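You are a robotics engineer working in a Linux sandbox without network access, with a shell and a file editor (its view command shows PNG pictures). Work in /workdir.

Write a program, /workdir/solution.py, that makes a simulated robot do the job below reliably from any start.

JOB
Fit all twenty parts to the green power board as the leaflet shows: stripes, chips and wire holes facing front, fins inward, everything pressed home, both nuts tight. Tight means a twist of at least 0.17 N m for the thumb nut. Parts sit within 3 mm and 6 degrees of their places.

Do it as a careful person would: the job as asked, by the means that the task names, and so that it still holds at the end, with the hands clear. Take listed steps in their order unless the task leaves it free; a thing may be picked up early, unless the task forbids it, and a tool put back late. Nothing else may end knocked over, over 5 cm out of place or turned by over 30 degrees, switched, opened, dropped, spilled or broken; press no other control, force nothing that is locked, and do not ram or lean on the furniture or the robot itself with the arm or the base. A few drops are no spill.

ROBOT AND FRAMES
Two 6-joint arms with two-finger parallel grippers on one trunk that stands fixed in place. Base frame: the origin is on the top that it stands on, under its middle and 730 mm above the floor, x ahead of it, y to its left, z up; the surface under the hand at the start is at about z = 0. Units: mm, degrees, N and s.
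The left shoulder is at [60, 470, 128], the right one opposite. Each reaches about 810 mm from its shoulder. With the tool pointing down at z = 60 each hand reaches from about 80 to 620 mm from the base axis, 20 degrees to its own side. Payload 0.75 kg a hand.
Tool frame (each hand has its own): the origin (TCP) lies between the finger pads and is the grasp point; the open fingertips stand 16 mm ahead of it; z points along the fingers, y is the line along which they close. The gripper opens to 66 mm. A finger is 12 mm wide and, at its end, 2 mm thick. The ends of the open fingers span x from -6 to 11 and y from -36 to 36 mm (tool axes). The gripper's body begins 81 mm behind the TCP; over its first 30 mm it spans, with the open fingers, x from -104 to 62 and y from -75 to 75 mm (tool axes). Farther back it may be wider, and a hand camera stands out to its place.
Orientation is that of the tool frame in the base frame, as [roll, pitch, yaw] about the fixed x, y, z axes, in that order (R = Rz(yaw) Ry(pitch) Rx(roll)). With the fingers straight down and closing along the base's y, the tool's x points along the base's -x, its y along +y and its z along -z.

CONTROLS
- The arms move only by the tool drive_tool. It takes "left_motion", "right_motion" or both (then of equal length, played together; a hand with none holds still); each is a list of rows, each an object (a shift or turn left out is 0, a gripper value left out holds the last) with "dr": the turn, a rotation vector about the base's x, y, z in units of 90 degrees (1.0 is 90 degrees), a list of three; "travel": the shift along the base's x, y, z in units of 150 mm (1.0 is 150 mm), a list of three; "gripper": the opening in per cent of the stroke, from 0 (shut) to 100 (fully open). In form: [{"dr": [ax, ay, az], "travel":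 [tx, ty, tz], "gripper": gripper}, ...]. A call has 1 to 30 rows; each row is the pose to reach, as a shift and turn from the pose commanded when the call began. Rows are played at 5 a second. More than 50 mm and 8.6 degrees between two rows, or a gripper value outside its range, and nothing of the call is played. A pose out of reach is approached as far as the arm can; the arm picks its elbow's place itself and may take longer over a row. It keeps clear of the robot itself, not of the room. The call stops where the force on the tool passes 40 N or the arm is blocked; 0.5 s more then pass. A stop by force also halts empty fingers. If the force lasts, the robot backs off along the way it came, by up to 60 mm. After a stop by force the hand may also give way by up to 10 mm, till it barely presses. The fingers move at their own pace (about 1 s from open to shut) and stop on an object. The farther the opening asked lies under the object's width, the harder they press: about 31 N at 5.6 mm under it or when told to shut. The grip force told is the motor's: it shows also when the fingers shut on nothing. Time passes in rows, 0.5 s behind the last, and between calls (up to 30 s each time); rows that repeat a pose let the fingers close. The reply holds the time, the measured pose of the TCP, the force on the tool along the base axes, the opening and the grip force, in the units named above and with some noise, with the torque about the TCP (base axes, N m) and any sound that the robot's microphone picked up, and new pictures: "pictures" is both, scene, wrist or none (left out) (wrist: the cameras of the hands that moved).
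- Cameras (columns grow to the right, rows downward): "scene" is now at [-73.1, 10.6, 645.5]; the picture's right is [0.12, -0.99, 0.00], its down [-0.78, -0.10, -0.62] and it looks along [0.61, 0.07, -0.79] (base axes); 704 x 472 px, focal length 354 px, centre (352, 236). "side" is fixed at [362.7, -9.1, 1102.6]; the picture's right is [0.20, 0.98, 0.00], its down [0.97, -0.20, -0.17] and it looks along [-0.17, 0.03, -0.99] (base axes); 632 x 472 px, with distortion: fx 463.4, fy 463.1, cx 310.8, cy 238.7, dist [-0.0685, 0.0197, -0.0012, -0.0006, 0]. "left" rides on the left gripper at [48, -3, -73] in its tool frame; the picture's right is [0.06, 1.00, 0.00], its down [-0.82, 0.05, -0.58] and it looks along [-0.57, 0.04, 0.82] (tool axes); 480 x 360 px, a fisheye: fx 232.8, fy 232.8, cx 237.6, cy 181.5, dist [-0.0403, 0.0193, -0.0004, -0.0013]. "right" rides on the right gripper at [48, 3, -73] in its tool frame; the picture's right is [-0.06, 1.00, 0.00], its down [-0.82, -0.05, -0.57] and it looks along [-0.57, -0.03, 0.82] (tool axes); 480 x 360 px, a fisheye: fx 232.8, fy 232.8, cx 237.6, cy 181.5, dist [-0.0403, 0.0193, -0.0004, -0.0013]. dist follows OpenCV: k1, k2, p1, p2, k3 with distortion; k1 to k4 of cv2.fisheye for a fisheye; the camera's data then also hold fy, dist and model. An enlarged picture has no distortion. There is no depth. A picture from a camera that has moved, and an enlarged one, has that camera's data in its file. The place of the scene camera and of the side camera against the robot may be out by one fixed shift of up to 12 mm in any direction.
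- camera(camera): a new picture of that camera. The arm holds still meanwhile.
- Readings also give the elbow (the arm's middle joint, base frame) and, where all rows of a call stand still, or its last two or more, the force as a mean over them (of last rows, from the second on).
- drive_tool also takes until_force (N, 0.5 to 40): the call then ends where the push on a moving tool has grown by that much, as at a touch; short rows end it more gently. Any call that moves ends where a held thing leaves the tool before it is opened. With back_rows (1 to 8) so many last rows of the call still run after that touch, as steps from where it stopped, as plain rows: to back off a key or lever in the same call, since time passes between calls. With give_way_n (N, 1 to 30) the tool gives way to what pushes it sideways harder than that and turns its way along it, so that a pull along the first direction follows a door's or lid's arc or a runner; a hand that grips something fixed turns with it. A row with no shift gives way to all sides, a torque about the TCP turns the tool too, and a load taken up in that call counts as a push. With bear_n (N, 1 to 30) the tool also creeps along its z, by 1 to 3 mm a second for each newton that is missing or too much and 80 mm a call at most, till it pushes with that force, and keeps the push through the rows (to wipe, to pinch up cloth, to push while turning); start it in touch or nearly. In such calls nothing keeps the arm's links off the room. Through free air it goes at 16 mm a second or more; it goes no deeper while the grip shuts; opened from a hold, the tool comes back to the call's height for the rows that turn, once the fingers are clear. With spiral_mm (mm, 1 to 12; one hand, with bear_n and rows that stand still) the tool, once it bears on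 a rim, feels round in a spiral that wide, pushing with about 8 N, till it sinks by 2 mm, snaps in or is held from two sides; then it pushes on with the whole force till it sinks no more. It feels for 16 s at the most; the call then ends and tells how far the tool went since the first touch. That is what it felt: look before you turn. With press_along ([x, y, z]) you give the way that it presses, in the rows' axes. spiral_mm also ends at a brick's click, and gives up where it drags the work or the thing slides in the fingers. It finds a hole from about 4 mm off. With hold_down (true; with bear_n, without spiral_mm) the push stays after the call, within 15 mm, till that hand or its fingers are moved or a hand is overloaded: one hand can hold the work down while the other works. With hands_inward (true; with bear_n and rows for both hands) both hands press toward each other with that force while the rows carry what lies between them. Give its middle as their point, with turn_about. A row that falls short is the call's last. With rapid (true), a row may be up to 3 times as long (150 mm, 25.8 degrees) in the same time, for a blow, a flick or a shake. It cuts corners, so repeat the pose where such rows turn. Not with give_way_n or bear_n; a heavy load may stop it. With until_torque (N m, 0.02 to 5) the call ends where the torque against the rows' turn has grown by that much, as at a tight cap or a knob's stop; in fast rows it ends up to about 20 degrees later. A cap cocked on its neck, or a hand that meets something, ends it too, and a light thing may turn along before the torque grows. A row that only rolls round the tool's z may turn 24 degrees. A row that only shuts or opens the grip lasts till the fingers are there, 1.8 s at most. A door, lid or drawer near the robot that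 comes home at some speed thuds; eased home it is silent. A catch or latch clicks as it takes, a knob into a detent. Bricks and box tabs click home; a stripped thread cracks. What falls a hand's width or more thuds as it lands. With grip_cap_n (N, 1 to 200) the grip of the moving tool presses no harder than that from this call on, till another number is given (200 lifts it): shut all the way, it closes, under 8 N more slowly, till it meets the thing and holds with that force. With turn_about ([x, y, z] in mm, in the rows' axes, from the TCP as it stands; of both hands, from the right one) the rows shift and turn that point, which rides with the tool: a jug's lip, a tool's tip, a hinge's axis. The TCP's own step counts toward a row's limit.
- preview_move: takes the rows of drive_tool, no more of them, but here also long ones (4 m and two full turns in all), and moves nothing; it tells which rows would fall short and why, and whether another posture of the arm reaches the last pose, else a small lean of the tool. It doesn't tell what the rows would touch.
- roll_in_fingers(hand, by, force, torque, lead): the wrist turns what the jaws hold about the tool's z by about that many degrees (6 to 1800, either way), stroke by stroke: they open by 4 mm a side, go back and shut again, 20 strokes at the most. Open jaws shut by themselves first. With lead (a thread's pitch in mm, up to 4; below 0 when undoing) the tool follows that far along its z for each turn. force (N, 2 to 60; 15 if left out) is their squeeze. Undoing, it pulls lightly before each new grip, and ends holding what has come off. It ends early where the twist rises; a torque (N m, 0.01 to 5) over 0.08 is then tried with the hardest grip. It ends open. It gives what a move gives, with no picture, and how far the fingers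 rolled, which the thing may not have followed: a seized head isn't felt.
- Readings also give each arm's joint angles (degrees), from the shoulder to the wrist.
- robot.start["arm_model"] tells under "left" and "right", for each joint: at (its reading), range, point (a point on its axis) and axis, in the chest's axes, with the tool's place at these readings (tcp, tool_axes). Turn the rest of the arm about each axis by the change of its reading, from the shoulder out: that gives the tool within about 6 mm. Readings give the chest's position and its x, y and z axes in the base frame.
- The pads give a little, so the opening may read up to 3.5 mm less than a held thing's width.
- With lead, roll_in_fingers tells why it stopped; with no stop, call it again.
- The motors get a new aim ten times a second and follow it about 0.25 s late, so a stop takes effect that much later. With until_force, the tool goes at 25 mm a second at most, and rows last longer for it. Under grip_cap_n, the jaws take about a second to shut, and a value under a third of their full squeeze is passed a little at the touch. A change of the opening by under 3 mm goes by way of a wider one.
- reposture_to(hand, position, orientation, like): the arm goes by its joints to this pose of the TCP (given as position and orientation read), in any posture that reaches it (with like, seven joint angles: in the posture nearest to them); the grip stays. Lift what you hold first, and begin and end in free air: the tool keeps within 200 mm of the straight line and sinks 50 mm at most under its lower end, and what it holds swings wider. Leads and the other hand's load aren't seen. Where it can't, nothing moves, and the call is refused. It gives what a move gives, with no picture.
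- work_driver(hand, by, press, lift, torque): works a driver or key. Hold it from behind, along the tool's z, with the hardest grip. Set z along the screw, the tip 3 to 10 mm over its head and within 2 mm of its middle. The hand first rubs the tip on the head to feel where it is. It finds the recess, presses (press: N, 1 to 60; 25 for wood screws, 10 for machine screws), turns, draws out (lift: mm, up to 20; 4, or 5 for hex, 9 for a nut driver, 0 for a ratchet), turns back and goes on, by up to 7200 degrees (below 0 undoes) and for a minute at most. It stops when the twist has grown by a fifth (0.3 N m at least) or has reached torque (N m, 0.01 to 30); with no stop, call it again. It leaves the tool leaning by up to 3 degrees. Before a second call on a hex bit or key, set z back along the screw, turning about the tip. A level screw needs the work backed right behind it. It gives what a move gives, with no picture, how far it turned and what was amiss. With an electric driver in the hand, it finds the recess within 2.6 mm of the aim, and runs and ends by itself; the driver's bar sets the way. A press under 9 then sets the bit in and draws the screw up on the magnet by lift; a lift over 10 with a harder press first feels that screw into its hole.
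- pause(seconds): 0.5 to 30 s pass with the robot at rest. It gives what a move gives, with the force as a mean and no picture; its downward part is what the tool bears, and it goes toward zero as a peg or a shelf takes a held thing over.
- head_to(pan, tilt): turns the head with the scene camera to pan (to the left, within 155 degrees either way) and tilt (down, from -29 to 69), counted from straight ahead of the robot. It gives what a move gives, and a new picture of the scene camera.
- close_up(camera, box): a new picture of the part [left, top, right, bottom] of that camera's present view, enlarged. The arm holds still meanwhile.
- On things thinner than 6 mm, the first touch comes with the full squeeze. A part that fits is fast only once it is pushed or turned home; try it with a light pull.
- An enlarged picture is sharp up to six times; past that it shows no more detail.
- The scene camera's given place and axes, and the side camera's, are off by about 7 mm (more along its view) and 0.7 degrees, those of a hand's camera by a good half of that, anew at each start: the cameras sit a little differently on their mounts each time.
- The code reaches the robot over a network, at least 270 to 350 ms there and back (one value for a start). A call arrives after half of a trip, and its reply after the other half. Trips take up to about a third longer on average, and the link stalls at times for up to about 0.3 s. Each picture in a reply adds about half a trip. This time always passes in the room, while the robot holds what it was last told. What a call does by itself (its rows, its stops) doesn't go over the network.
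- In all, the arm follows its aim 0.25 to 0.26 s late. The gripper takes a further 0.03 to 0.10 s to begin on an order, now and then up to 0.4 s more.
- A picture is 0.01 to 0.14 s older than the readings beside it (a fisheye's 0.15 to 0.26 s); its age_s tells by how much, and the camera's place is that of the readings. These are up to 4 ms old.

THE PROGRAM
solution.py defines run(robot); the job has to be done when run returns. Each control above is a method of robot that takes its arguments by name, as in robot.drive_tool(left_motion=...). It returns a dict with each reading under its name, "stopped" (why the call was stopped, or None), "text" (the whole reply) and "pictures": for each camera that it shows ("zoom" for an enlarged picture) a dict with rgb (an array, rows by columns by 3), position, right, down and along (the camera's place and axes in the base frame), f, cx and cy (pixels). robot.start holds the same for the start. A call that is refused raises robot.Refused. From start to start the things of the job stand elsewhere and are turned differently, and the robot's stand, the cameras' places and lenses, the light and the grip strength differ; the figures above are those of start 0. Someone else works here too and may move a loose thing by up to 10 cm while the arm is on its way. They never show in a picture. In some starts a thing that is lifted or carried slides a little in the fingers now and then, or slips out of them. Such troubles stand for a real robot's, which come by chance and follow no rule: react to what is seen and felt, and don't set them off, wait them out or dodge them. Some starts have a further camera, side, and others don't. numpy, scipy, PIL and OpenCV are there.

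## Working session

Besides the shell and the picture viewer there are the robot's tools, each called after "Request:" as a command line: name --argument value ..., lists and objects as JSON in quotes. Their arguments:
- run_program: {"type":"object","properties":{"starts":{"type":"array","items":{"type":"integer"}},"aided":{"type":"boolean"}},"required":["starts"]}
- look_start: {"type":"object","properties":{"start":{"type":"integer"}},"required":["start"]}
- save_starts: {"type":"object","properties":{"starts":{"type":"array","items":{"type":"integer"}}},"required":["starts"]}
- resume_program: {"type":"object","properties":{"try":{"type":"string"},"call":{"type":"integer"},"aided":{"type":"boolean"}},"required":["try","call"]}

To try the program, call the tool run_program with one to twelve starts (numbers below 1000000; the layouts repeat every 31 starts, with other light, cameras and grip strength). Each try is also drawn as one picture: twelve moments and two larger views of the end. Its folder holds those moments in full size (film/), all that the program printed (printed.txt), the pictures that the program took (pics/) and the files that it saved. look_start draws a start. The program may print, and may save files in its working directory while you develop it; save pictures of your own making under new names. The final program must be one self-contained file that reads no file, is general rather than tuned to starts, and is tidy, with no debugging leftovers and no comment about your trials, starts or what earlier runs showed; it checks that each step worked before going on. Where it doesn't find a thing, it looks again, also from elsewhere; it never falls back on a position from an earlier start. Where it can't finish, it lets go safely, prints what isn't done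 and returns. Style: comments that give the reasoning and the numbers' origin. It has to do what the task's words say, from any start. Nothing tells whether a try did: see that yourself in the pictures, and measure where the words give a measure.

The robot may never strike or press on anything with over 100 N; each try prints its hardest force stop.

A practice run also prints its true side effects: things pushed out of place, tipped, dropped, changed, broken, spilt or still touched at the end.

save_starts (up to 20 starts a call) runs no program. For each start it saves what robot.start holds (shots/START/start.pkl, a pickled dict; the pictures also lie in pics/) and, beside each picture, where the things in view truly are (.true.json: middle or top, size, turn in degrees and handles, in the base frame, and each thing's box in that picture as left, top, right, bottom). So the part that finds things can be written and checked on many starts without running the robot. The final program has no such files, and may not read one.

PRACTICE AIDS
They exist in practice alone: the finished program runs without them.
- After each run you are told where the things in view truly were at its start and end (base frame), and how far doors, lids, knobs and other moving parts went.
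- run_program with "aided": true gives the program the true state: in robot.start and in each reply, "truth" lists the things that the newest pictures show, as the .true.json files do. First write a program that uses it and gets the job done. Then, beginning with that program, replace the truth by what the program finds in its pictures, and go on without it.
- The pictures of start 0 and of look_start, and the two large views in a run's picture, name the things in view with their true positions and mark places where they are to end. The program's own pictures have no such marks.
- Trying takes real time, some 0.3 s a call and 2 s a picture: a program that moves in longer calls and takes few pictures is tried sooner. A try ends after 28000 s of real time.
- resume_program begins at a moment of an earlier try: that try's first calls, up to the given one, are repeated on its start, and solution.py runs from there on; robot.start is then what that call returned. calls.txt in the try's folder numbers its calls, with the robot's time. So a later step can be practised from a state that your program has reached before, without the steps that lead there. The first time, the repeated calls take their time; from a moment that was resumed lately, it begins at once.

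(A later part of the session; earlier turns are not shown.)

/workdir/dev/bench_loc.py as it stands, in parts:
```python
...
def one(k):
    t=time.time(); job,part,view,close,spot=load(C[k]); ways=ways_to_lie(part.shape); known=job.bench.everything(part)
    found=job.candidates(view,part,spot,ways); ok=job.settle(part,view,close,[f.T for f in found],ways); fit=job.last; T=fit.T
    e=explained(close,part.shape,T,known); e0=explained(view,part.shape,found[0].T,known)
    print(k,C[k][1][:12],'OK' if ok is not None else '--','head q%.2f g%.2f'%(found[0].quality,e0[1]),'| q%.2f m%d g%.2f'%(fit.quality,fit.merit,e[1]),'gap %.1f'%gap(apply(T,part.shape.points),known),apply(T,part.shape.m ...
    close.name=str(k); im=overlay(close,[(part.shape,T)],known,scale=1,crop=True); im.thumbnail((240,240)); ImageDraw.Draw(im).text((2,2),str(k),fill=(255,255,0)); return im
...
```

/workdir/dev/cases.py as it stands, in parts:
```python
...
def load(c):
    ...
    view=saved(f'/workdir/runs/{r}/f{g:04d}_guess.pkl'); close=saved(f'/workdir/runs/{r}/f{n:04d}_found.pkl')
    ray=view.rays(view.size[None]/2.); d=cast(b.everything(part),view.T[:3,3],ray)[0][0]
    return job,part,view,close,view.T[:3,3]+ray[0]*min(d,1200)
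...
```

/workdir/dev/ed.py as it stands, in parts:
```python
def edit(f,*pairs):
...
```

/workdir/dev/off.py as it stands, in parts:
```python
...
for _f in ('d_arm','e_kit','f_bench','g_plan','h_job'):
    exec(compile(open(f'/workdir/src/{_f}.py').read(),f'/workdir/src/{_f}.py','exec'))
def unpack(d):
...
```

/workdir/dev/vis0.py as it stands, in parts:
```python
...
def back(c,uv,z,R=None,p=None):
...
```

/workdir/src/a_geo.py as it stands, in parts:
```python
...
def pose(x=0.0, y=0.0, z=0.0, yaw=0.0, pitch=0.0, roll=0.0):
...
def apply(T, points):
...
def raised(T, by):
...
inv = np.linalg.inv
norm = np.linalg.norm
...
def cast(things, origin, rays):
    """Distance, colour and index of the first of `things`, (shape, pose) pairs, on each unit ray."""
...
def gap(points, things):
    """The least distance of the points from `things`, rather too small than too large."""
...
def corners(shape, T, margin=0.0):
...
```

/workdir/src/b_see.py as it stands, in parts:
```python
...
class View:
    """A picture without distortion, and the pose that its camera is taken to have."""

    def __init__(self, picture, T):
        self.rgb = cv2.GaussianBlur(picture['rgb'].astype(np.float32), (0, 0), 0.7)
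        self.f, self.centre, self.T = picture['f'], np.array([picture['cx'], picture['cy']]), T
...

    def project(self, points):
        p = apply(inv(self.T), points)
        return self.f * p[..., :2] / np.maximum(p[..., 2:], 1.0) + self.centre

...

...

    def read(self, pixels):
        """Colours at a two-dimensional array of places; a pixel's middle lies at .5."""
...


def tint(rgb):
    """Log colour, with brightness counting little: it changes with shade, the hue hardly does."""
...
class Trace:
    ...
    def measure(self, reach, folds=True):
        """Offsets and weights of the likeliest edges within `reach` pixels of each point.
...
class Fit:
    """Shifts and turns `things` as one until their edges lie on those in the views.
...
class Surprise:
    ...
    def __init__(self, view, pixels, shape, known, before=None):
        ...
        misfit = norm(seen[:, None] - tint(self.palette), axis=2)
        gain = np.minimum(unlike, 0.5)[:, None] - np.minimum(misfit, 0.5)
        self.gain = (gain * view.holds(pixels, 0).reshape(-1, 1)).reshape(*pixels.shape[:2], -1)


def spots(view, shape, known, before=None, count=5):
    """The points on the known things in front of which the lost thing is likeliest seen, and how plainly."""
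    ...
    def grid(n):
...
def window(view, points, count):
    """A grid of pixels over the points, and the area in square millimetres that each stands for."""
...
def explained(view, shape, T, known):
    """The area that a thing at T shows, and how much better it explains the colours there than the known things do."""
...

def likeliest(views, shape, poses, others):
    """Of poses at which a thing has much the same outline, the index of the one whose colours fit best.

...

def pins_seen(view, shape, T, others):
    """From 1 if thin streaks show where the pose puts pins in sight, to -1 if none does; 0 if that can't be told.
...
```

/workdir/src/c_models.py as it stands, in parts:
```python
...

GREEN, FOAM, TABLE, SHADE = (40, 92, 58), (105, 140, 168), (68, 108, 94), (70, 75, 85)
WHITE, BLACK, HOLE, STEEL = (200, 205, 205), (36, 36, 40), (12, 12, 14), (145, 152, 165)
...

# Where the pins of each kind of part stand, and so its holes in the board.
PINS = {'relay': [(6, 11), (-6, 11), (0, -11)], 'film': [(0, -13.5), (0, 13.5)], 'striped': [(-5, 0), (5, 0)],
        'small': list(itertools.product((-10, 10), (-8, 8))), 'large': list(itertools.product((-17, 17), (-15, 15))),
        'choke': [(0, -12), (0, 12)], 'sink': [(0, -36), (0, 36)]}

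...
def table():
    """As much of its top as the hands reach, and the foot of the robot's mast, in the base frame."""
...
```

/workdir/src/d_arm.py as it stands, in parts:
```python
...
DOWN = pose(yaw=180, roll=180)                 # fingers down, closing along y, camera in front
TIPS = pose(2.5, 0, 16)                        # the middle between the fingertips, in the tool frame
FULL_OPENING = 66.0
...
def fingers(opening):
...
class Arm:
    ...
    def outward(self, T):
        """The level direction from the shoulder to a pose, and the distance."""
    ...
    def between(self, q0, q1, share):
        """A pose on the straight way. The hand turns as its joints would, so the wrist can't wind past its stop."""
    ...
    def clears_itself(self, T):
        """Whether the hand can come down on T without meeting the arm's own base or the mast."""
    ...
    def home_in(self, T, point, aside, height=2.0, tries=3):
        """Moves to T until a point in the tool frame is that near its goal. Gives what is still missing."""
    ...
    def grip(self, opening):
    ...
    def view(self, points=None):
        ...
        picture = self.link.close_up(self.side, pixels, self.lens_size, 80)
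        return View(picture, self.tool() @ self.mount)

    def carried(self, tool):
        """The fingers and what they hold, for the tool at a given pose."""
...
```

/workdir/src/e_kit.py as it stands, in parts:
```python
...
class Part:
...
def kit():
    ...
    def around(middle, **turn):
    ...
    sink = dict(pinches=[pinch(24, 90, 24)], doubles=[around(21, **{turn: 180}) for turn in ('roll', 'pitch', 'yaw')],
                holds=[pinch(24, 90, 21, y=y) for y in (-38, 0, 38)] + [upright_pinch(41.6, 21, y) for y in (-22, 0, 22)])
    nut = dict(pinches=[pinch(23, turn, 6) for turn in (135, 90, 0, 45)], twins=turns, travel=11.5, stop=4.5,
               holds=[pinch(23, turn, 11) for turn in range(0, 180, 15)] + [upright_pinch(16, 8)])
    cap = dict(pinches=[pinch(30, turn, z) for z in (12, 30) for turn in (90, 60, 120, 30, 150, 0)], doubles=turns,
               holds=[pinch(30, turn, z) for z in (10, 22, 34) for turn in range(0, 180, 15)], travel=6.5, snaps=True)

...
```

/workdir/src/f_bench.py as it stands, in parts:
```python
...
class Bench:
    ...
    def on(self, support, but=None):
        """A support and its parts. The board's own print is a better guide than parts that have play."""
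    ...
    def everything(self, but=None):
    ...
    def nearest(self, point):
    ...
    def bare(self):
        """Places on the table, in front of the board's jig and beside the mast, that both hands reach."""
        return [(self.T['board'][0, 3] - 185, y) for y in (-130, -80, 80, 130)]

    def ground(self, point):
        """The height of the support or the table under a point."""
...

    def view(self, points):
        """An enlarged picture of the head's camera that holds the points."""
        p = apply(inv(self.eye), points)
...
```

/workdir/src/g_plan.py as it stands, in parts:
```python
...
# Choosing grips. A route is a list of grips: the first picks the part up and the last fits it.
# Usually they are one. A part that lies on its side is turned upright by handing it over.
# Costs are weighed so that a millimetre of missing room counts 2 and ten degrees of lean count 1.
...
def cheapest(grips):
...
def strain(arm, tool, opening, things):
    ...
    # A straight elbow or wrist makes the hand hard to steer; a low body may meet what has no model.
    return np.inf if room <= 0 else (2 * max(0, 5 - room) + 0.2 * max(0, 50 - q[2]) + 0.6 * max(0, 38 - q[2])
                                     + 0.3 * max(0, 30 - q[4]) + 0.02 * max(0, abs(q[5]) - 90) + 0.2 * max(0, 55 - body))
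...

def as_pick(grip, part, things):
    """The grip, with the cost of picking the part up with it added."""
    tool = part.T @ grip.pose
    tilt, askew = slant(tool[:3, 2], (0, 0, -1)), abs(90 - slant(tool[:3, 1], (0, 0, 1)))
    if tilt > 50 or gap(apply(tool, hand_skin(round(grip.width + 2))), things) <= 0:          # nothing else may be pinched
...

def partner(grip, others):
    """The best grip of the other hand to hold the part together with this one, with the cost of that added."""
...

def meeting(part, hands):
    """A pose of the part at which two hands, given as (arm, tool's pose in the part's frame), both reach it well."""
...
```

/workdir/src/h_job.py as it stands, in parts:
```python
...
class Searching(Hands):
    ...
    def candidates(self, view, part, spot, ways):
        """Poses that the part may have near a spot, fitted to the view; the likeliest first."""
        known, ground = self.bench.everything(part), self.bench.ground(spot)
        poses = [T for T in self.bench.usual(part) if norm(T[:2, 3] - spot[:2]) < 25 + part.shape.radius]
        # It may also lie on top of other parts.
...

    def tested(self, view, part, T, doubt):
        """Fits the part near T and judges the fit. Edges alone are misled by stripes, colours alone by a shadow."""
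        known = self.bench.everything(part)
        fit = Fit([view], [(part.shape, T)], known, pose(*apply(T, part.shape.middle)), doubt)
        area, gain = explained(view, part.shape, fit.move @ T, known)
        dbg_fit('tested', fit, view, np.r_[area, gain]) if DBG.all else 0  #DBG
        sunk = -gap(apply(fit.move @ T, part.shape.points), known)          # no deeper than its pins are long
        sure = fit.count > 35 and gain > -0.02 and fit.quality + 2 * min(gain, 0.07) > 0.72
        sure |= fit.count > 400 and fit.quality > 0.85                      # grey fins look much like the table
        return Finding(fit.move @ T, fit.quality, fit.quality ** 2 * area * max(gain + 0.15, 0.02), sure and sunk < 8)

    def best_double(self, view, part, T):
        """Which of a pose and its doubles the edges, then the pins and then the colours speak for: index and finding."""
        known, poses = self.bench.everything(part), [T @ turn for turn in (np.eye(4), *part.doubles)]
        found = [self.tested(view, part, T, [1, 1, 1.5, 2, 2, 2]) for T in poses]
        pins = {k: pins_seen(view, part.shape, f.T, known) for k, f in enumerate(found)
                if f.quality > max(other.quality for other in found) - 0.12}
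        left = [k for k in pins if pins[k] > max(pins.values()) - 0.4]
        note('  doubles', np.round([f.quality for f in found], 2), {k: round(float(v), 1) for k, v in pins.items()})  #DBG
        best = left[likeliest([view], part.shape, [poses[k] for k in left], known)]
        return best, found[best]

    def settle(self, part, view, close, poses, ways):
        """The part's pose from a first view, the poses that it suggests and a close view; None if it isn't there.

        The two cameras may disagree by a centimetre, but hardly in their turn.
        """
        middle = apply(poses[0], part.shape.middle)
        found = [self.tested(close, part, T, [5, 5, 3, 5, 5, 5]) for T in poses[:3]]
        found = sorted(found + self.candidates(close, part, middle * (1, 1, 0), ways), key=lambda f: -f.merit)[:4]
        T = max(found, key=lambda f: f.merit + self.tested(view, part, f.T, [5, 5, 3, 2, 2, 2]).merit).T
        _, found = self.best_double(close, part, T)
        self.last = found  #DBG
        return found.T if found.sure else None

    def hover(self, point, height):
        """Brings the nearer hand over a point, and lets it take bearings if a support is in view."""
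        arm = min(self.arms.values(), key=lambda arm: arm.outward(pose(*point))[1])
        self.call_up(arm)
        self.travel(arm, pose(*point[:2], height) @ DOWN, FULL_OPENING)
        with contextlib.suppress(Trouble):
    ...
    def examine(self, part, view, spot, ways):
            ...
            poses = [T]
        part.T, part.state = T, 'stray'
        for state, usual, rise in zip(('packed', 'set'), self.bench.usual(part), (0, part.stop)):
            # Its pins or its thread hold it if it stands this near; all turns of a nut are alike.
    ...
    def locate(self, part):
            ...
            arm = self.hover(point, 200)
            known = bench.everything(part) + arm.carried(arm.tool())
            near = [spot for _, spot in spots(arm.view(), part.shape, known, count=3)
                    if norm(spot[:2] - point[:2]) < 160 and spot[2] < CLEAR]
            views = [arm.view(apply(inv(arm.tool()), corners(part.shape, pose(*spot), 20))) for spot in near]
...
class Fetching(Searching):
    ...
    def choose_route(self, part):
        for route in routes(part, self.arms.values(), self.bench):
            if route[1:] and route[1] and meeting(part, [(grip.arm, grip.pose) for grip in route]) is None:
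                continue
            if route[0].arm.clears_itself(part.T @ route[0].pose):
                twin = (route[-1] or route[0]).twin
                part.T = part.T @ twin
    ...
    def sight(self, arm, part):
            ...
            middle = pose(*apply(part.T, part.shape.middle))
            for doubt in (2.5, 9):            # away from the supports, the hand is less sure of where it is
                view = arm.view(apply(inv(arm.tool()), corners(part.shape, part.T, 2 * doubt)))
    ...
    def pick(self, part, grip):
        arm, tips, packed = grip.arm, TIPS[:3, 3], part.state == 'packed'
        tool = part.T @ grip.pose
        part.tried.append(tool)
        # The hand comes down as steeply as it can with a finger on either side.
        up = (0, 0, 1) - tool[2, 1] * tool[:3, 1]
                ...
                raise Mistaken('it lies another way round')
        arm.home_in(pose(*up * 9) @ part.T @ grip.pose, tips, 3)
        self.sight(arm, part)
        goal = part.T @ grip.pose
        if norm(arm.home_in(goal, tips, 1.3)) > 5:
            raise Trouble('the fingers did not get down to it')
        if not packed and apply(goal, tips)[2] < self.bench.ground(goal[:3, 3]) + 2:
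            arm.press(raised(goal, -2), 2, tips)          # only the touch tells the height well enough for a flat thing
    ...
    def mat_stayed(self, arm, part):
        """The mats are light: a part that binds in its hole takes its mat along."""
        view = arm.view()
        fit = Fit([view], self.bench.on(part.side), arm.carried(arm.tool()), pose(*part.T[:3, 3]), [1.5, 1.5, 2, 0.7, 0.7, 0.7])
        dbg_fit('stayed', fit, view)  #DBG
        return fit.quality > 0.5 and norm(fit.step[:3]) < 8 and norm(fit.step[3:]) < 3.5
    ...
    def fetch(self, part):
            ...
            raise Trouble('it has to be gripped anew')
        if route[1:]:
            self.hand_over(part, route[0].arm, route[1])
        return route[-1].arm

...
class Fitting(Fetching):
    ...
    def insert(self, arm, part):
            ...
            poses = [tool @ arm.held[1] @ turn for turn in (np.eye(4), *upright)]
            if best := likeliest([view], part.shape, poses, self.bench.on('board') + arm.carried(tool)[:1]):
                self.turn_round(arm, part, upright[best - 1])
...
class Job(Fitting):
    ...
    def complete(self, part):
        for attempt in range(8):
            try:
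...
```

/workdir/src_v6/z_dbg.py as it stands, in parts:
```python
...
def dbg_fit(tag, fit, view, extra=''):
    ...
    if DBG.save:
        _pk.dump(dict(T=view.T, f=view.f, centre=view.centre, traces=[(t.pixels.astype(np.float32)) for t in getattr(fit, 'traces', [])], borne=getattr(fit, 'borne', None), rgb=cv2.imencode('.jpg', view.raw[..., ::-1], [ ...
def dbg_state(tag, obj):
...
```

```bash
cd /workdir; cp -r src src_v7; cd dev; cat > e3.py <<'EOF'
from ed import *
S='/workdir/src/'
between(S+'c_models.py','GREEN, FOAM','\n\n\n# Where the pins',
"""GREEN, FOAM, TABLE, SHADE = (43, 96, 66), (105, 140, 168), (76, 120, 109), (62, 75, 82)
WHITE, BLACK, HOLE, STEEL = (195, 208, 207), (33, 38, 43), (12, 12, 14), (138, 155, 164)
YELLOW, BLUE, NAVY, RED = (175, 163, 58), (33, 77, 147), (38, 54, 78), (150, 42, 48)
LIME, BROWN, BRASS, COPPER = (54, 142, 80), (118, 73, 52), (120, 100, 25), (125, 80, 48)""")
edit(S+'b_see.py',
('''    """A picture without distortion, and the pose that its camera is taken to have."""

    def __init__(self, picture, T):
''','''    """A picture without distortion, the pose that its camera is taken to have, and what rides along with it."""

    def __init__(self, picture, T, riders=()):
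        self.riders = [(shape, inv(T) @ own) for shape, own in riders]
'''),
('''    def project(self, points):
''','''    @property
    def cover(self):
        return [(shape, self.T @ own) for shape, own in self.riders]

    def project(self, points):
'''),
('''        gain = np.minimum(unlike, 0.5)[:, None] - np.minimum(misfit, 0.5)
''','''        gain = (unlike[:, None] - misfit) / np.maximum(2 * np.maximum(unlike[:, None], misfit), 1)
'''))
between(S+'b_see.py','def likeliest(','def pins_seen',
'''def likeliest(view, shape, poses, others, credit=0.0):
    """Of poses at which a thing has much the same outline, the index of the one whose colours fit best.

    The first is kept unless another explains clearly more, by the worth of a few square millimetres.
    `credit` is what else speaks for each pose, in the same measure.
    """
    eye, (grid, area) = view.T[:3, 3], window(view, corners(shape, poses[0], 6), 120)
    rays, seen = view.rays(grid.reshape(-1, 2)), tint(view.read(grid)).reshape(-1, 3)
    drawn = np.array([tint(cast([(shape, T), *others], eye, rays)[1]) for T in poses])
    telling = (np.ptp(drawn, axis=0).max(1) > 0.1) & view.holds(grid).ravel()
    misfits, credit = area * np.minimum(norm(seen - drawn, axis=2), 0.8)[:, telling], credit + np.zeros(len(poses))
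    best = int(np.argmin(misfits.sum(1) - credit))
    first, other = misfits[[0, best]][:, misfits[0] != misfits[best]].sum(1)
    note('  likeliest', misfits.sum(1), credit - credit[0], best, '%.1f %.1f' % (first, other))  #DBG
    return best if other - credit[best] < 0.85 * first - credit[0] - 1.5 else 0


''')
edit(S+'d_arm.py',
("""        return View(picture, self.tool() @ self.mount)
""","""        tool = self.tool()
        return View(picture, tool @ self.mount, self.carried(tool)[:1])
"""))
edit(S+'e_kit.py',
("for y in (-38, 0, 38)]","for y in (-40, 0, 40)]"),
("for turn in (90, 60, 120, 30, 150, 0)], doubles=turns,","for turn in (90, 60, 120, 30, 150, 0)],\n               doubles=turns + [around(22.5, pitch=180) @ pose(yaw=a) for a in range(0, 360, 60)],"))
edit(S+'f_bench.py',
("for y in (-130, -80, 80, 130)]","for y in (-170, -130, 130, 170)]"),
("Places on the table, in front of the board's jig and beside the mast, that both hands reach.","Places on the table, in front of the board's jig and beside the mast."),
('''    def view(self, points):
''','''    def sunk(self, points):
        """How deep the points lie under the top of the table or of a support, at most."""
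        depths = [-points[:, 2]]
        for support, T in self.T.items():
            local, top = apply(inv(T), points), self.shapes[support].solids[0].points.max(0)
            depths.append((top - np.c_[np.abs(local[:, :2]), local[:, 2]]).min(1))
        return np.max(depths)

    def view(self, points):
'''))
edit(S+'g_plan.py',
("# Usually they are one. A part that lies on its side is turned upright by handing it over.","# Usually they are one. A part that lies on its side is turned upright by handing it over, and if\n# only one hand reaches both the part and its place, by handing it back."),
("0.6 * max(0, 38 - q[2])","0.8 * max(0, 44 - q[2])"),
('''def as_pick(grip, part, things):
    """The grip, with the cost of picking the part up with it added."""
    tool = part.T @ grip.pose
''','''def pick_pose(part, grip):
    """The tool's pose for picking. Fingers that are nearly level are kept so, and over the ground, or one would miss a flat part."""
    tips = part.T @ grip.pose @ TIPS
    if abs(tips[2, 1]) < 0.15:
        tips[:3, :3] = Rotation.align_vectors([tips[:3, 1] * (1, 1, 0)], [tips[:3, 1]])[0].as_matrix() @ tips[:3, :3]
    short = apply(part.T, part.shape.points)[:, 2].min() + 0.5 - (tips[2, 3] - 5 * abs(tips[2, 0]))
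    return raised(tips, np.clip(short, 0, 3)) @ inv(TIPS)


def as_pick(grip, part, things):
    """The grip, with the cost of picking the part up with it added."""
    tool = pick_pose(part, grip)
'''))
between(S+'g_plan.py','def partner(','def meeting(',
'''def facing(grips, others):
    """For each grip and each of the others, the other's cost and that of not coming from the opposite side."""
    ways, other_ways = (np.reshape([g.pose[:3, 2] for g in group], (-1, 3)) for group in (grips, others))
    angles = np.degrees(np.arccos(np.clip(ways @ other_ways.T, -1, 1)))
    two_hands = np.outer([g.arm.sense for g in grips], [g.arm.sense for g in others]) < 0
    return np.where(two_hands & (angles > 84), 0.04 * (180 - angles) + [g.cost for g in others], np.inf)


def partners(grip, others, outlook=0.0):
    """Up to three grips of the other hand to take the part from this one, with the cost of that added.

    `outlook` is the least that each of them will cost afterwards.
    """
    costs = facing([grip], others)[0]
    tried = (others[k]._replace(cost=costs[k] + crowding(grip, others[k]))
             for k in np.argsort(costs + outlook)[:40] if (costs + outlook)[k] < np.inf)
    return cheapest(itertools.islice((g for g in tried if g.cost < np.inf), 3))


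def routes(part, arms, bench):
    """The routes for a part, about the cheapest first. One that ends with None only takes it to the bare table."""
    things, ends = bench.everything(part), fitting_grips(part, arms, bench)
    direct = cheapest(as_pick(grip, part, things) for grip in ends)
    yield from ([grip] for grip in direct if grip.cost < 12)
    holds = holding_grips(part, arms)
    picks = cheapest(as_pick(grip, part, things) for grip in holds)
    starts = [[start for start in picks if start.arm is arm][:60] for arm in arms]

    def cost(route):          # a hand-over counts 5; a part that is laid down is no nearer to its place
        return sum(grip.cost + 5 if grip else 45 for grip in route) - 5

    found = [[grip] for grip in direct if grip.cost >= 12]
    found += [[start, end] for own in starts for start in own for end in partners(start, ends)[:1]]
    yield from sorted((route for route in found if cost(route) < 20), key=cost)[:30]
    found, outlook = [route for route in found if cost(route) >= 20], facing(holds, ends).min(1, initial=np.inf)
    for start in (start for own in starts for start in own[:30:2]):
        found += [[start, hold, end] for hold in partners(start, holds, outlook) for end in partners(hold, ends)[:1]]
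        found += [[start, None]]
    yield from sorted(found, key=cost)[:100]


''')
edit(S+'h_job.py',
("""        known, ground = self.bench.everything(part), self.bench.ground(spot)
""","""        known, ground = self.bench.everything(part) + view.cover, self.bench.ground(spot)
"""),
("""            if best := likeliest([view], part.shape, poses, self.bench.on('board') + arm.carried(tool)[:1]):""",
 """            if best := likeliest(view, part.shape, poses, self.bench.on('board') + view.cover):"""),
("""            if route[1:] and route[1] and meeting(part, [(grip.arm, grip.pose) for grip in route]) is None:
                continue
            if route[0].arm.clears_itself(part.T @ route[0].pose):
""","""            if any(b and meeting(part, [(a.arm, a.pose), (b.arm, b.pose)]) is None for a, b in zip(route, route[1:])):
                continue
            if route[0].arm.clears_itself(pick_pose(part, route[0])):
"""),
("for doubt in (2.5, 9):            # away","for doubt in (2.5, 9, 16):        # away"),
("""        tool = part.T @ grip.pose
        part.tried.append(tool)
""","""        tool = pick_pose(part, grip)
        part.tried.append(tool)
"""),
("arm.home_in(pose(*up * 9) @ part.T @ grip.pose, tips, 3)","arm.home_in(pose(*up * 9) @ pick_pose(part, grip), tips, 3)"),
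("        goal = part.T @ grip.pose\n","        goal = pick_pose(part, grip)\n"),
("apply(goal, tips)[2] < self.bench.ground(goal[:3, 3]) + 2:","apply(goal, tips)[2] < apply(part.T, part.shape.points)[:, 2].min() + 2.5:"),
("""        if route[1:]:
            self.hand_over(part, route[0].arm, route[1])
""","""        for held, grip in zip(route, route[1:]):
            self.hand_over(part, held.arm, grip)
"""),
("""            known = bench.everything(part) + arm.carried(arm.tool())
            near = [spot for _, spot in spots(arm.view(), part.shape, known, count=3)
""","""            view = arm.view()
            near = [spot for _, spot in spots(view, part.shape, bench.everything(part) + view.cover, count=3)
"""),
("for attempt in range(8):","for attempt in range(12):"))
between(S+'h_job.py','    def tested(self','        part.T, part.state = T, \'stray\'',
'''    def tested(self, view, part, T, doubt):
        """Fits the part near T and judges the fit. Edges alone are misled by stripes, colours alone by a shadow."""
        shape, known = part.shape, self.bench.everything(part) + view.cover
        fit = Fit([view], [(shape, T)], known, pose(*apply(T, shape.middle)), doubt)
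        area, gain = explained(view, shape, fit.move @ T, known)
        dbg_fit('tested', fit, view, np.r_[area, gain]) if DBG.all else 0  #DBG
        body = apply(fit.move @ T, shape.points[shape.points[:, 2] >= 0])          # its pins may stand in holes
        sunk = max(self.bench.sunk(body), -gap(body, known))
        merit = fit.quality ** 2 * area * max(gain + 0.15, 0.02) / (1 + (max(sunk - 3, 0) / 6) ** 2)
        sure = fit.count > 35 and gain > -0.02 and fit.quality + 2 * min(gain, 0.07) > 0.72
        sure |= fit.count > 400 and fit.quality > 0.85                      # grey fins look much like the table
        return Finding(fit.move @ T, fit.quality, merit, sure and sunk < 9)

    def best_double(self, view, part, T):
        """Which of a pose and its doubles the edges, the pins and the colours speak for: index and finding."""
        known, poses = self.bench.everything(part) + view.cover, [T @ turn for turn in (np.eye(4), *part.doubles)]
        found = [self.tested(view, part, T, [1, 1, 1.5, 2, 2, 2]) for T in poses]
        left = [k for k, f in enumerate(found) if f.quality > max(other.quality for other in found) - 0.12]
        credit = np.array([60 * found[k].quality + 10 * pins_seen(view, part.shape, found[k].T, known) for k in left])
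        note('  doubles', np.round([f.quality for f in found], 2), left)  #DBG
        best = left[likeliest(view, part.shape, [poses[k] for k in left], known, credit)]
        return best, found[best]

    def settle(self, part, view, close, poses, ways):
        """What a first view, the poses that it suggests and a close view make of the part.

        The two cameras may disagree by a centimetre, but hardly in their turn.
        """
        middle = apply(poses[0], part.shape.middle)
        found = [self.tested(close, part, T, [5, 5, 3, 5, 5, 5]) for T in poses[:3]]
        found = sorted(found + self.candidates(close, part, middle * (1, 1, 0), ways), key=lambda f: -f.merit)[:4]
        found = [max(f, self.tested(close, part, f.T, [2, 2, 2, 7, 7, 7]), key=lambda f: f.merit) for f in found]
        T = max(found, key=lambda f: f.merit + self.tested(view, part, f.T, [5, 5, 3, 2, 2, 2]).merit).T
        return self.best_double(close, part, T)[1]

    def hover(self, point, height, yaw=0):
        """Brings the nearer hand over a point, and lets it take bearings if a support is in view."""
        arm = min(self.arms.values(), key=lambda arm: arm.outward(pose(*point))[1])
        self.call_up(arm)
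        self.travel(arm, pose(*point[:2], height, yaw) @ DOWN, FULL_OPENING)
        with contextlib.suppress(Trouble):
            self.bearings(arm, self.bench.nearest(point + (60, 0, 0)), pose(*point))
        return arm

    def examine(self, part, view, spot, ways):
        """Tells whether the part lies at a spot of a view. A hand's camera has to bear it out from above."""
        found = self.candidates(view, part, spot, ways)
        dbg_fit('guess', Fit([view], [(part.shape, found[0].T)], [], found[0].T, [0.1] * 6), view, [found[0].quality])  #DBG
        if max(f.quality for f in found) < 0.4:
            return False
        poses, middle = [f.T for f in found], part.shape.middle
        for yaw in (0, 50, -50):
            arm = self.hover(apply(poses[0], middle), CLEAR + 22, yaw)
            close = arm.view(apply(inv(arm.tool()), corners(part.shape, poses[0], part.shape.radius)))
            T, quality, _, sure = last = self.settle(part, view, close, poses, ways)
            dbg_fit('found', Fit([close], [(part.shape, T)], [], T, [0.1] * 6), close, np.r_[last[1:], apply(T, middle), T[2, :3]])  #DBG
            # Far from where it was looked for, the picture may have cut it off.
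            if sure and norm(apply(T, middle) - apply(poses[0], middle)) < 0.5 * part.shape.radius or quality < 0.45:
                break
            poses = [T]
        if not sure:
            return False
''')
edit(S+'h_job.py',("""        part.T, part.state = T, 'stray'
""","""        part.T, part.state = raised(T, np.clip(self.bench.sunk(apply(T, part.shape.points)), 0, 6)), 'stray'
"""),("T, quality, _, sure = last = self.settle(part, view, close, poses, ways)\n","T, quality, _, sure = self.settle(part, view, close, poses, ways)\n"),
("np.r_[last[1:], apply(T, middle), T[2, :3]])","np.r_[quality, _, sure, apply(T, middle), T[2, :3]])"))
edit(S+'z_dbg.py',("_pk.dump(dict(T=view.T,","_pk.dump(dict(riders=[own for _, own in view.riders], T=view.T,"))
edit('cases.py',("    ray=view.rays","""    for v in (view,close):
        if v.T[2,3]<450:
            arm=min(job.arms.values(),key=lambda a:a.outward(v.T)[1]); v.riders=[(fingers(66),inv(arm.mount))]
    ray=view.rays"""))
edit('bench_loc.py',("ok=job.settle(part,view,close,[f.T for f in found],ways); fit=job.last; T=fit.T","fit=job.settle(part,view,close,[f.T for f in found],ways); T=fit.T; ok=fit.sure or None"),
("'gap %.1f'%gap(apply(T,part.shape.points),known)","'sunk %.1f'%job.bench.sunk(apply(T,part.shape.points))"))
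EOF
python e3.py; (timeout 3000 python bench_loc.py '038' > ../tmp/loc38.txt 2>&1; cp ../tmp/m.png ../tmp/loc38.png; timeout 3000 python bench_loc.py '037' > ../tmp/loc37.txt 2>&1; cp ../tmp/m.png ../tmp/loc37.png); sort -n ../tmp/loc38.txt | cut -c1-120 | sed -E 's/\[ +/[/g; s/  +/ /g'
```

```text
0 relay OK head q0.91 g0.31 | q0.88 m277 g0.32 sunk 2.9 [254. -215. 26.] [0. 0.1 -1. ] 6s
1 relay OK head q0.95 g0.30 | q0.82 m266 g0.33 sunk 1.2 [253. -214. 28.] [0. -0. -1.] 7s
2 relay OK head q0.92 g0.30 | q0.82 m266 g0.32 sunk 2.2 [253. -215. 28.] [0. -0.2 -1. ] 6s
3 relay OK head q0.96 g0.27 | q0.96 m392 g0.33 sunk 2.4 [186. 88. 12.] [0. 0. 1.] 6s
4 rear heat si OK head q0.79 g0.12 | q0.83 m756 g0.11 sunk 0.2 [294. 390. 42.] [0.4 0. -0.9] 11s
5 rear heat si OK head q0.79 g0.07 | q0.94 m826 g0.14 sunk 1.4 [285. 385. 37.] [-0. 0. -1.] 11s
6 rear heat si OK head q0.77 g0.09 | q0.92 m831 g0.14 sunk 7.2 [285. 384. 31.] [-0. -0. 1.] 11s
7 large transf OK head q0.95 g0.35 | q0.99 m1732 g0.37 sunk -0.1 [417. -199. 36.] [-1. 0. -0.] 7s
8 ring choke OK head q0.83 g0.16 | q0.89 m287 g0.15 sunk 1.0 [517. -108. 21.] [-0. 0.6 -0.8] 10s
9 ring choke OK head q0.83 g0.16 | q0.89 m227 g0.12 sunk 0.4 [516. -108. 22.] [-0. 0.6 -0.8] 10s
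10 large transf OK head q0.97 g0.29 | q0.94 m1242 g0.32 sunk -0.8 [369. -63. 48.] [-0. -0. 1.] 7s
11 front heat s OK head q0.91 g0.28 | q0.87 m1654 g0.42 sunk 1.2 [322. -14. 45.] [-0. -0. -1.] 11s
12 ring choke OK head q0.78 g0.20 | q0.68 m239 g0.19 sunk 2.6 [426. -358. 23.] [-1. -0. -0.1] 10s
13 large transf OK head q0.90 g0.35 | q0.86 m1072 g0.33 sunk -3.2 [441. -121. 29.] [0. 0. 1.] 7s
14 red card OK head q0.97 g0.42 | q1.00 m633 g0.39 sunk 0.7 [310. -202. 34.] [0.3 -0. 0.9] 4s
15 red card OK head q0.61 g0.40 | q0.85 m818 g0.40 sunk 0.6 [138. -88. 6.] [1. 0.1 -0.3] 5s
16 rear heat si OK head q0.19 g0.02 | q0.74 m582 g0.06 sunk -9.1 [341. 203. 31.] [-0.9 0. 0.4] 12s
17 rear heat si OK head q0.19 g0.02 | q0.92 m1393 g0.16 sunk 0.5 [356. 209. 15.] [-1. 0. 0.1] 12s
18 rear heat si OK head q0.99 g0.16 | q1.00 m1338 g0.10 sunk 4.1 [133. 75. 12.] [-1. 0. -0.1] 11s
19 rear heat si OK head q0.99 g0.15 | q1.00 m1079 g0.08 sunk 5.1 [134. 81. 11.] [-1. -0. -0.1] 11s
20 rear heat si OK head q0.96 g0.14 | q1.00 m1424 g0.09 sunk 3.6 [133. 82. 13.] [-1. 0. -0.1] 10s
21 left thumb n -- head q0.88 g0.25 | q0.53 m34 g0.12 sunk -4.1 [385. 248. 31.] [-0.9 0.3 -0.3] 4s
22 left thumb n OK head q0.92 g0.32 | q0.90 m167 g0.34 sunk -1.0 [178. 83. 13.] [-0.9 0.3 -0. ] 4s
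23 left thumb n OK head q1.00 g0.33 | q0.89 m160 g0.35 sunk -3.9 [174. 82. 16.] [-0.9 0.5 -0. ] 4s
24 left thumb n OK head q0.97 g0.34 | q0.88 m158 g0.35 sunk -3.4 [173. 81. 15.] [-1. 0.2 -0. ] 4s
25 fuse OK head q0.91 g0.16 | q0.86 m100 g0.13 sunk 0.4 [265. -174. 5.] [1. -0. -0.] 4s
26 fuse OK head q0.83 g0.18 | q0.83 m112 g0.20 sunk 2.3 [132. -133. 3.] [-1. 0. 0.2] 4s
27 fuse OK head q0.83 g0.18 | q0.86 m119 g0.19 sunk 2.6 [132. -133. 3.] [-1. 0. 0.2] 4s
28 fuse OK head q0.83 g0.18 | q0.81 m106 g0.20 sunk 2.4 [133. -133. 3.] [-1. 0. 0.2] 3s
29 striped capa OK head q0.84 g0.31 | q0.87 m605 g0.30 sunk 1.6 [196. 417. 28.] [-0.2 -1. -0. ] 8s
30 striped capa OK head q0.86 g0.31 | q0.88 m624 g0.31 sunk 1.8 [195. 417. 28.] [-0.2 -1. -0. ] 7s
31 striped capa OK head q0.87 g0.30 | q0.83 m561 g0.31 sunk 2.4 [195. 417. 27.] [-0.2 -1. -0. ] 8s
32 striped capa OK head q0.88 g0.23 | q0.85 m546 g0.29 sunk 0.6 [245. 375. 29.] [0.8 0.7 0. ] 8s
33 blue card OK head q0.80 g0.34 | q0.80 m842 g0.35 sunk 1.8 [243. -160. 4.] [1. -0. 0.1] 4s
34 blue card OK head q0.80 g0.35 | q0.77 m779 g0.34 sunk 2.2 [242. -160. 7.] [1. -0.1 0.1] 4s
35 blue card OK head q0.81 g0.33 | q0.83 m869 g0.33 sunk 1.0 [269. -161. 9.] [1. -0.1 0.1] 4s
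36 blue card OK head q0.81 g0.33 | q0.80 m832 g0.33 sunk 2.1 [280. -162. 8.] [1. -0.1 0.1] 5s
37 front heat s OK head q0.79 g0.04 | q1.00 m1351 g0.15 sunk 5.5 [362. 301. 25.] [-1. -0. -0.1] 11s
38 front heat s OK head q0.79 g0.04 | q0.91 m1343 g0.14 sunk 1.9 [359. 308. 28.] [-1. 0. -0.] 11s
39 front heat s OK head q0.99 g0.14 | q1.00 m1571 g-0.02 sunk 1.4 [121. 83. 14.] [-1. 0. -0.] 11s
40 small transf OK head q0.84 g0.28 | q0.72 m213 g0.30 sunk 0.1 [198. -51. 13.] [-1. -0.1 -0.1] 7s
41 fan OK head q0.95 g0.34 | q0.95 m1235 g0.28 sunk 0.4 [458. 241. 18.] [0.1 0.9 -0.3] 4s
42 large transf OK head q0.99 g0.38 | q0.99 m1755 g0.39 sunk 0.1 [336. -292. 36.] [-1. -0. -0.1] 7s
43 rear heat si -- head q0.08 g-0.04 | q0.25 m6 g-0.12 sunk -3.0 [119. 423. 52.] [0.1 -1. -0.1] 11s
44 rear heat si OK head q0.39 g0.01 | q0.78 m333 g0.05 sunk 1.7 [370. 224. 46.] [0.6 0.8 0.2] 11s
45 rear heat si -- head q0.17 g0.05 | q0.46 m128 g0.08 sunk -3.9 [361. 212. 52.] [0.5 -0.8 -0.1] 9s
46 rear heat si -- head q0.18 g0.02 | q0.05 m6 g0.08 sunk 0.8 [41. 452. 33.] [-0.7 -0.3 -0.7] 12s
47 rear heat si -- head q0.34 g-0.01 | q0.56 m198 g0.05 sunk 0.7 [366. 213. 45.] [0.5 0.6 0.6] 11s
48 rear heat si -- head q0.07 g-0.01 | q0.23 m4 g-0.11 sunk 7.0 [115. 430. 42.] [0.3 -0.9 0.1] 11s
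49 rear heat si OK head q0.36 g0.00 | q0.74 m272 g0.06 sunk 5.9 [372. 222. 42.] [0.6 0.8 0.3] 11s
50 rear heat si -- head q0.17 g0.01 | q0.47 m99 g0.09 sunk 7.1 [365. 225. 50.] [0.5 -0.8 0.3] 10s
51 rear heat si -- head q0.16 g0.02 | q0.10 m1 g-0.11 sunk -2.3 [126. 433. 51.] [-0. -1. 0.3] 11s
52 rear heat si -- head q0.34 g-0.01 | q0.59 m216 g0.05 sunk 1.3 [367. 213. 45.] [0.5 0.6 0.6] 11s
53 ring choke OK head q0.84 g0.20 | q0.76 m292 g0.19 sunk 0.9 [387. 12. 31.] [-1. 0. -0.1] 9s
54 clamp bar OK head q0.99 g0.39 | q0.99 m2603 g0.40 sunk -0.5 [445. 273. 15.] [0.3 -0.1 0.9] 3s
55 rear heat si OK head q0.98 g0.24 | q1.00 m1972 g0.24 sunk 0.3 [366. 408. 29.] [-1. -0. 0.2] 10s
56 rear heat si OK head q0.97 g0.17 | q1.00 m1363 g-0.04 sunk -0.5 [136. 141. 16.] [-1. 0. -0.] 10s
57 rear heat si -- head q0.25 g0.34 | q0.40 m127 g0.07 sunk 2.6 [52. 148. 23.] [0.3 -0. 1. ] 11s
58 terminal blo OK head q0.92 g0.14 | q0.89 m98 g0.10 sunk -0.3 [233. -149. 12.] [-0. -0. -1.] 5s
```

```bash
cd /workdir; ls; wc -l src/*.py; cat build.py; cat exp/full.py; cat exp/drop.py | head -80
```

```text
build.py
dev
exp
mont.py
pics
runs
shots
solution.py
src
src_v1
src_v2
src_v3
src_v4
src_v5
src_v6
src_v7
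start0
tmp
   205 src/a_geo.py
   370 src/b_see.py
   216 src/c_models.py
   418 src/d_arm.py
   109 src/e_kit.py
   112 src/f_bench.py
   163 src/g_plan.py
   624 src/h_job.py
    31 src/z_dbg.py
  2248 total
"""build.py [main file] [state file]: writes solution.py (dev build keeps #DBG lines)."""
import sys, re, json, pickle, base64, zlib, os
PV=json.load(open('/workdir/dev/params.json'))
def bake(s):
    def f(m):
        v=PV.get(m.group(1),float(m.group(2))); v=round(v,2); return str(int(v)) if v==int(v) else str(v)
    return re.sub(r"P\('([\w.]+)', (-?[\d.]+)\)",f,s)
main=sys.argv[1]
parts=[open(f'/workdir/src/{n}.py').read() for n in ('a_geo','b_see','c_models','d_arm','e_kit','f_bench','g_plan','h_job','z_dbg')]
s=bake('\n\n'.join(parts))
if len(sys.argv)>2:
    s+='''

def restore(robot):
    import base64, zlib
    d = _pk.loads(zlib.decompress(base64.b64decode(%r)))
    job = Job.__new__(Job); job.link = Link(robot); job.bench = Bench(job.link); job.bench.__dict__.update(d['bench'])
    job.bench.first_views = [dbg_unpack(v) for v in d['views']]; job.arms = {}; DBG.n = d['n']; parts = job.bench.parts
    for p, st in zip(parts, d['parts']): p.T, p.state, p.tried, p.strayed = (*st, False)[:4]
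    for side, v in d['arms'].items():
        a = job.arms[side] = Arm.__new__(Arm); a.__dict__.update(v); a.link = job.link
        h = d['held'][side]; a.held = h and (parts[h[0]].shape, h[1])
        if h: parts[h[0]].planned = inv(h[1])
    return job
''' % base64.b64encode(zlib.compress(open(sys.argv[2],'rb').read())).decode()
s+='\n\n'+open(main).read()
open('/workdir/solution.py','w').write(s)
compile(s,'solution.py','exec')
def run(robot):
    job = Job(robot)
    try:
        job.prepare()
        DBG.views = True  #DBG
        job.assemble()
    except Trouble as trouble:
        print('Stopped:', trouble)
    for _ in range(3):
        with contextlib.suppress(Trouble):
            job.free_hands()
            break
    dbg_fit('end', Fit([], [], [], np.eye(4), [1] * 6), job.bench.view(corners(job.bench.shapes['board'], job.bench.T['board'], 10)))  #DBG
    if job.undone():
        print('Not fitted:', ', '.join(part.name for part in job.undone()))
PLAN = {31: [(0, .5), (9, .3)], 32: [(7, .1), (6, .5)], 33: [(7, .8), (10, .85)], 34: [(6, 0), (7, .45)], 35: [(18, .4), (9, .7)], 36: [(13, .6), (2, .2)], 37: [(5, .3), (16, .2)], 38: [(19, .3), (10, 0)], 39: [(1, .7), (8, .8)], 40: [(7, 0), (9, .5)], 41: [(6, .9), (11, .8)], 42: [(9, .1), (4, .8)]}
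TRIES = 4


def run(robot):
    import traceback
    job = Job(robot); job.prepare(); DBG.views = True
    for k, share in PLAN[start_id(robot)]:
        part = job.bench.parts[k]
        try:
            arm = job.fetch(part)
            job.rise(arm)
            T = arm.tool(); way = np.r_[job.bench.place(part)[:2, 3] - T[:2, 3], 0]
            if share: arm.move(pose(*share * way) @ T)
            arm.held = None
            arm.move(pose(*(share * way + 70 * way / norm(way))) @ T, opening=66)
        except Trouble as e:
            note('TROUBLE before', e)
        part.state = 'lost'; note('DROPPED', part.name)
        job.free_hands(); dbg_state(f'dropped{k}', job)
        for attempt in range(TRIES):
            try:
                if k in (11, 12, 13):
                    job.free_hands(); job.locate(part); arm = job.fetch(part)
                    job.travel(arm, job.over_place(arm, part, part.travel + 24)); job.sight_place(arm, part, [1.5, 0.8, 3, 1.5, 3, 1.5])
                else:
                    job.attempt(part)
                print('DONE', DBG.n, part.name); note('DONE', part.name)
                break
            except Trouble as e:
                note('TROUBLE', part.name, e); print('TROUBLE', DBG.n, part.name, e); part.state = 'stray' if isinstance(e, Mistaken) else 'lost'
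            except Exception:
                print(traceback.format_exc()[-600:]); return
    try: job.free_hands()
    except Trouble as e: print(e)
```

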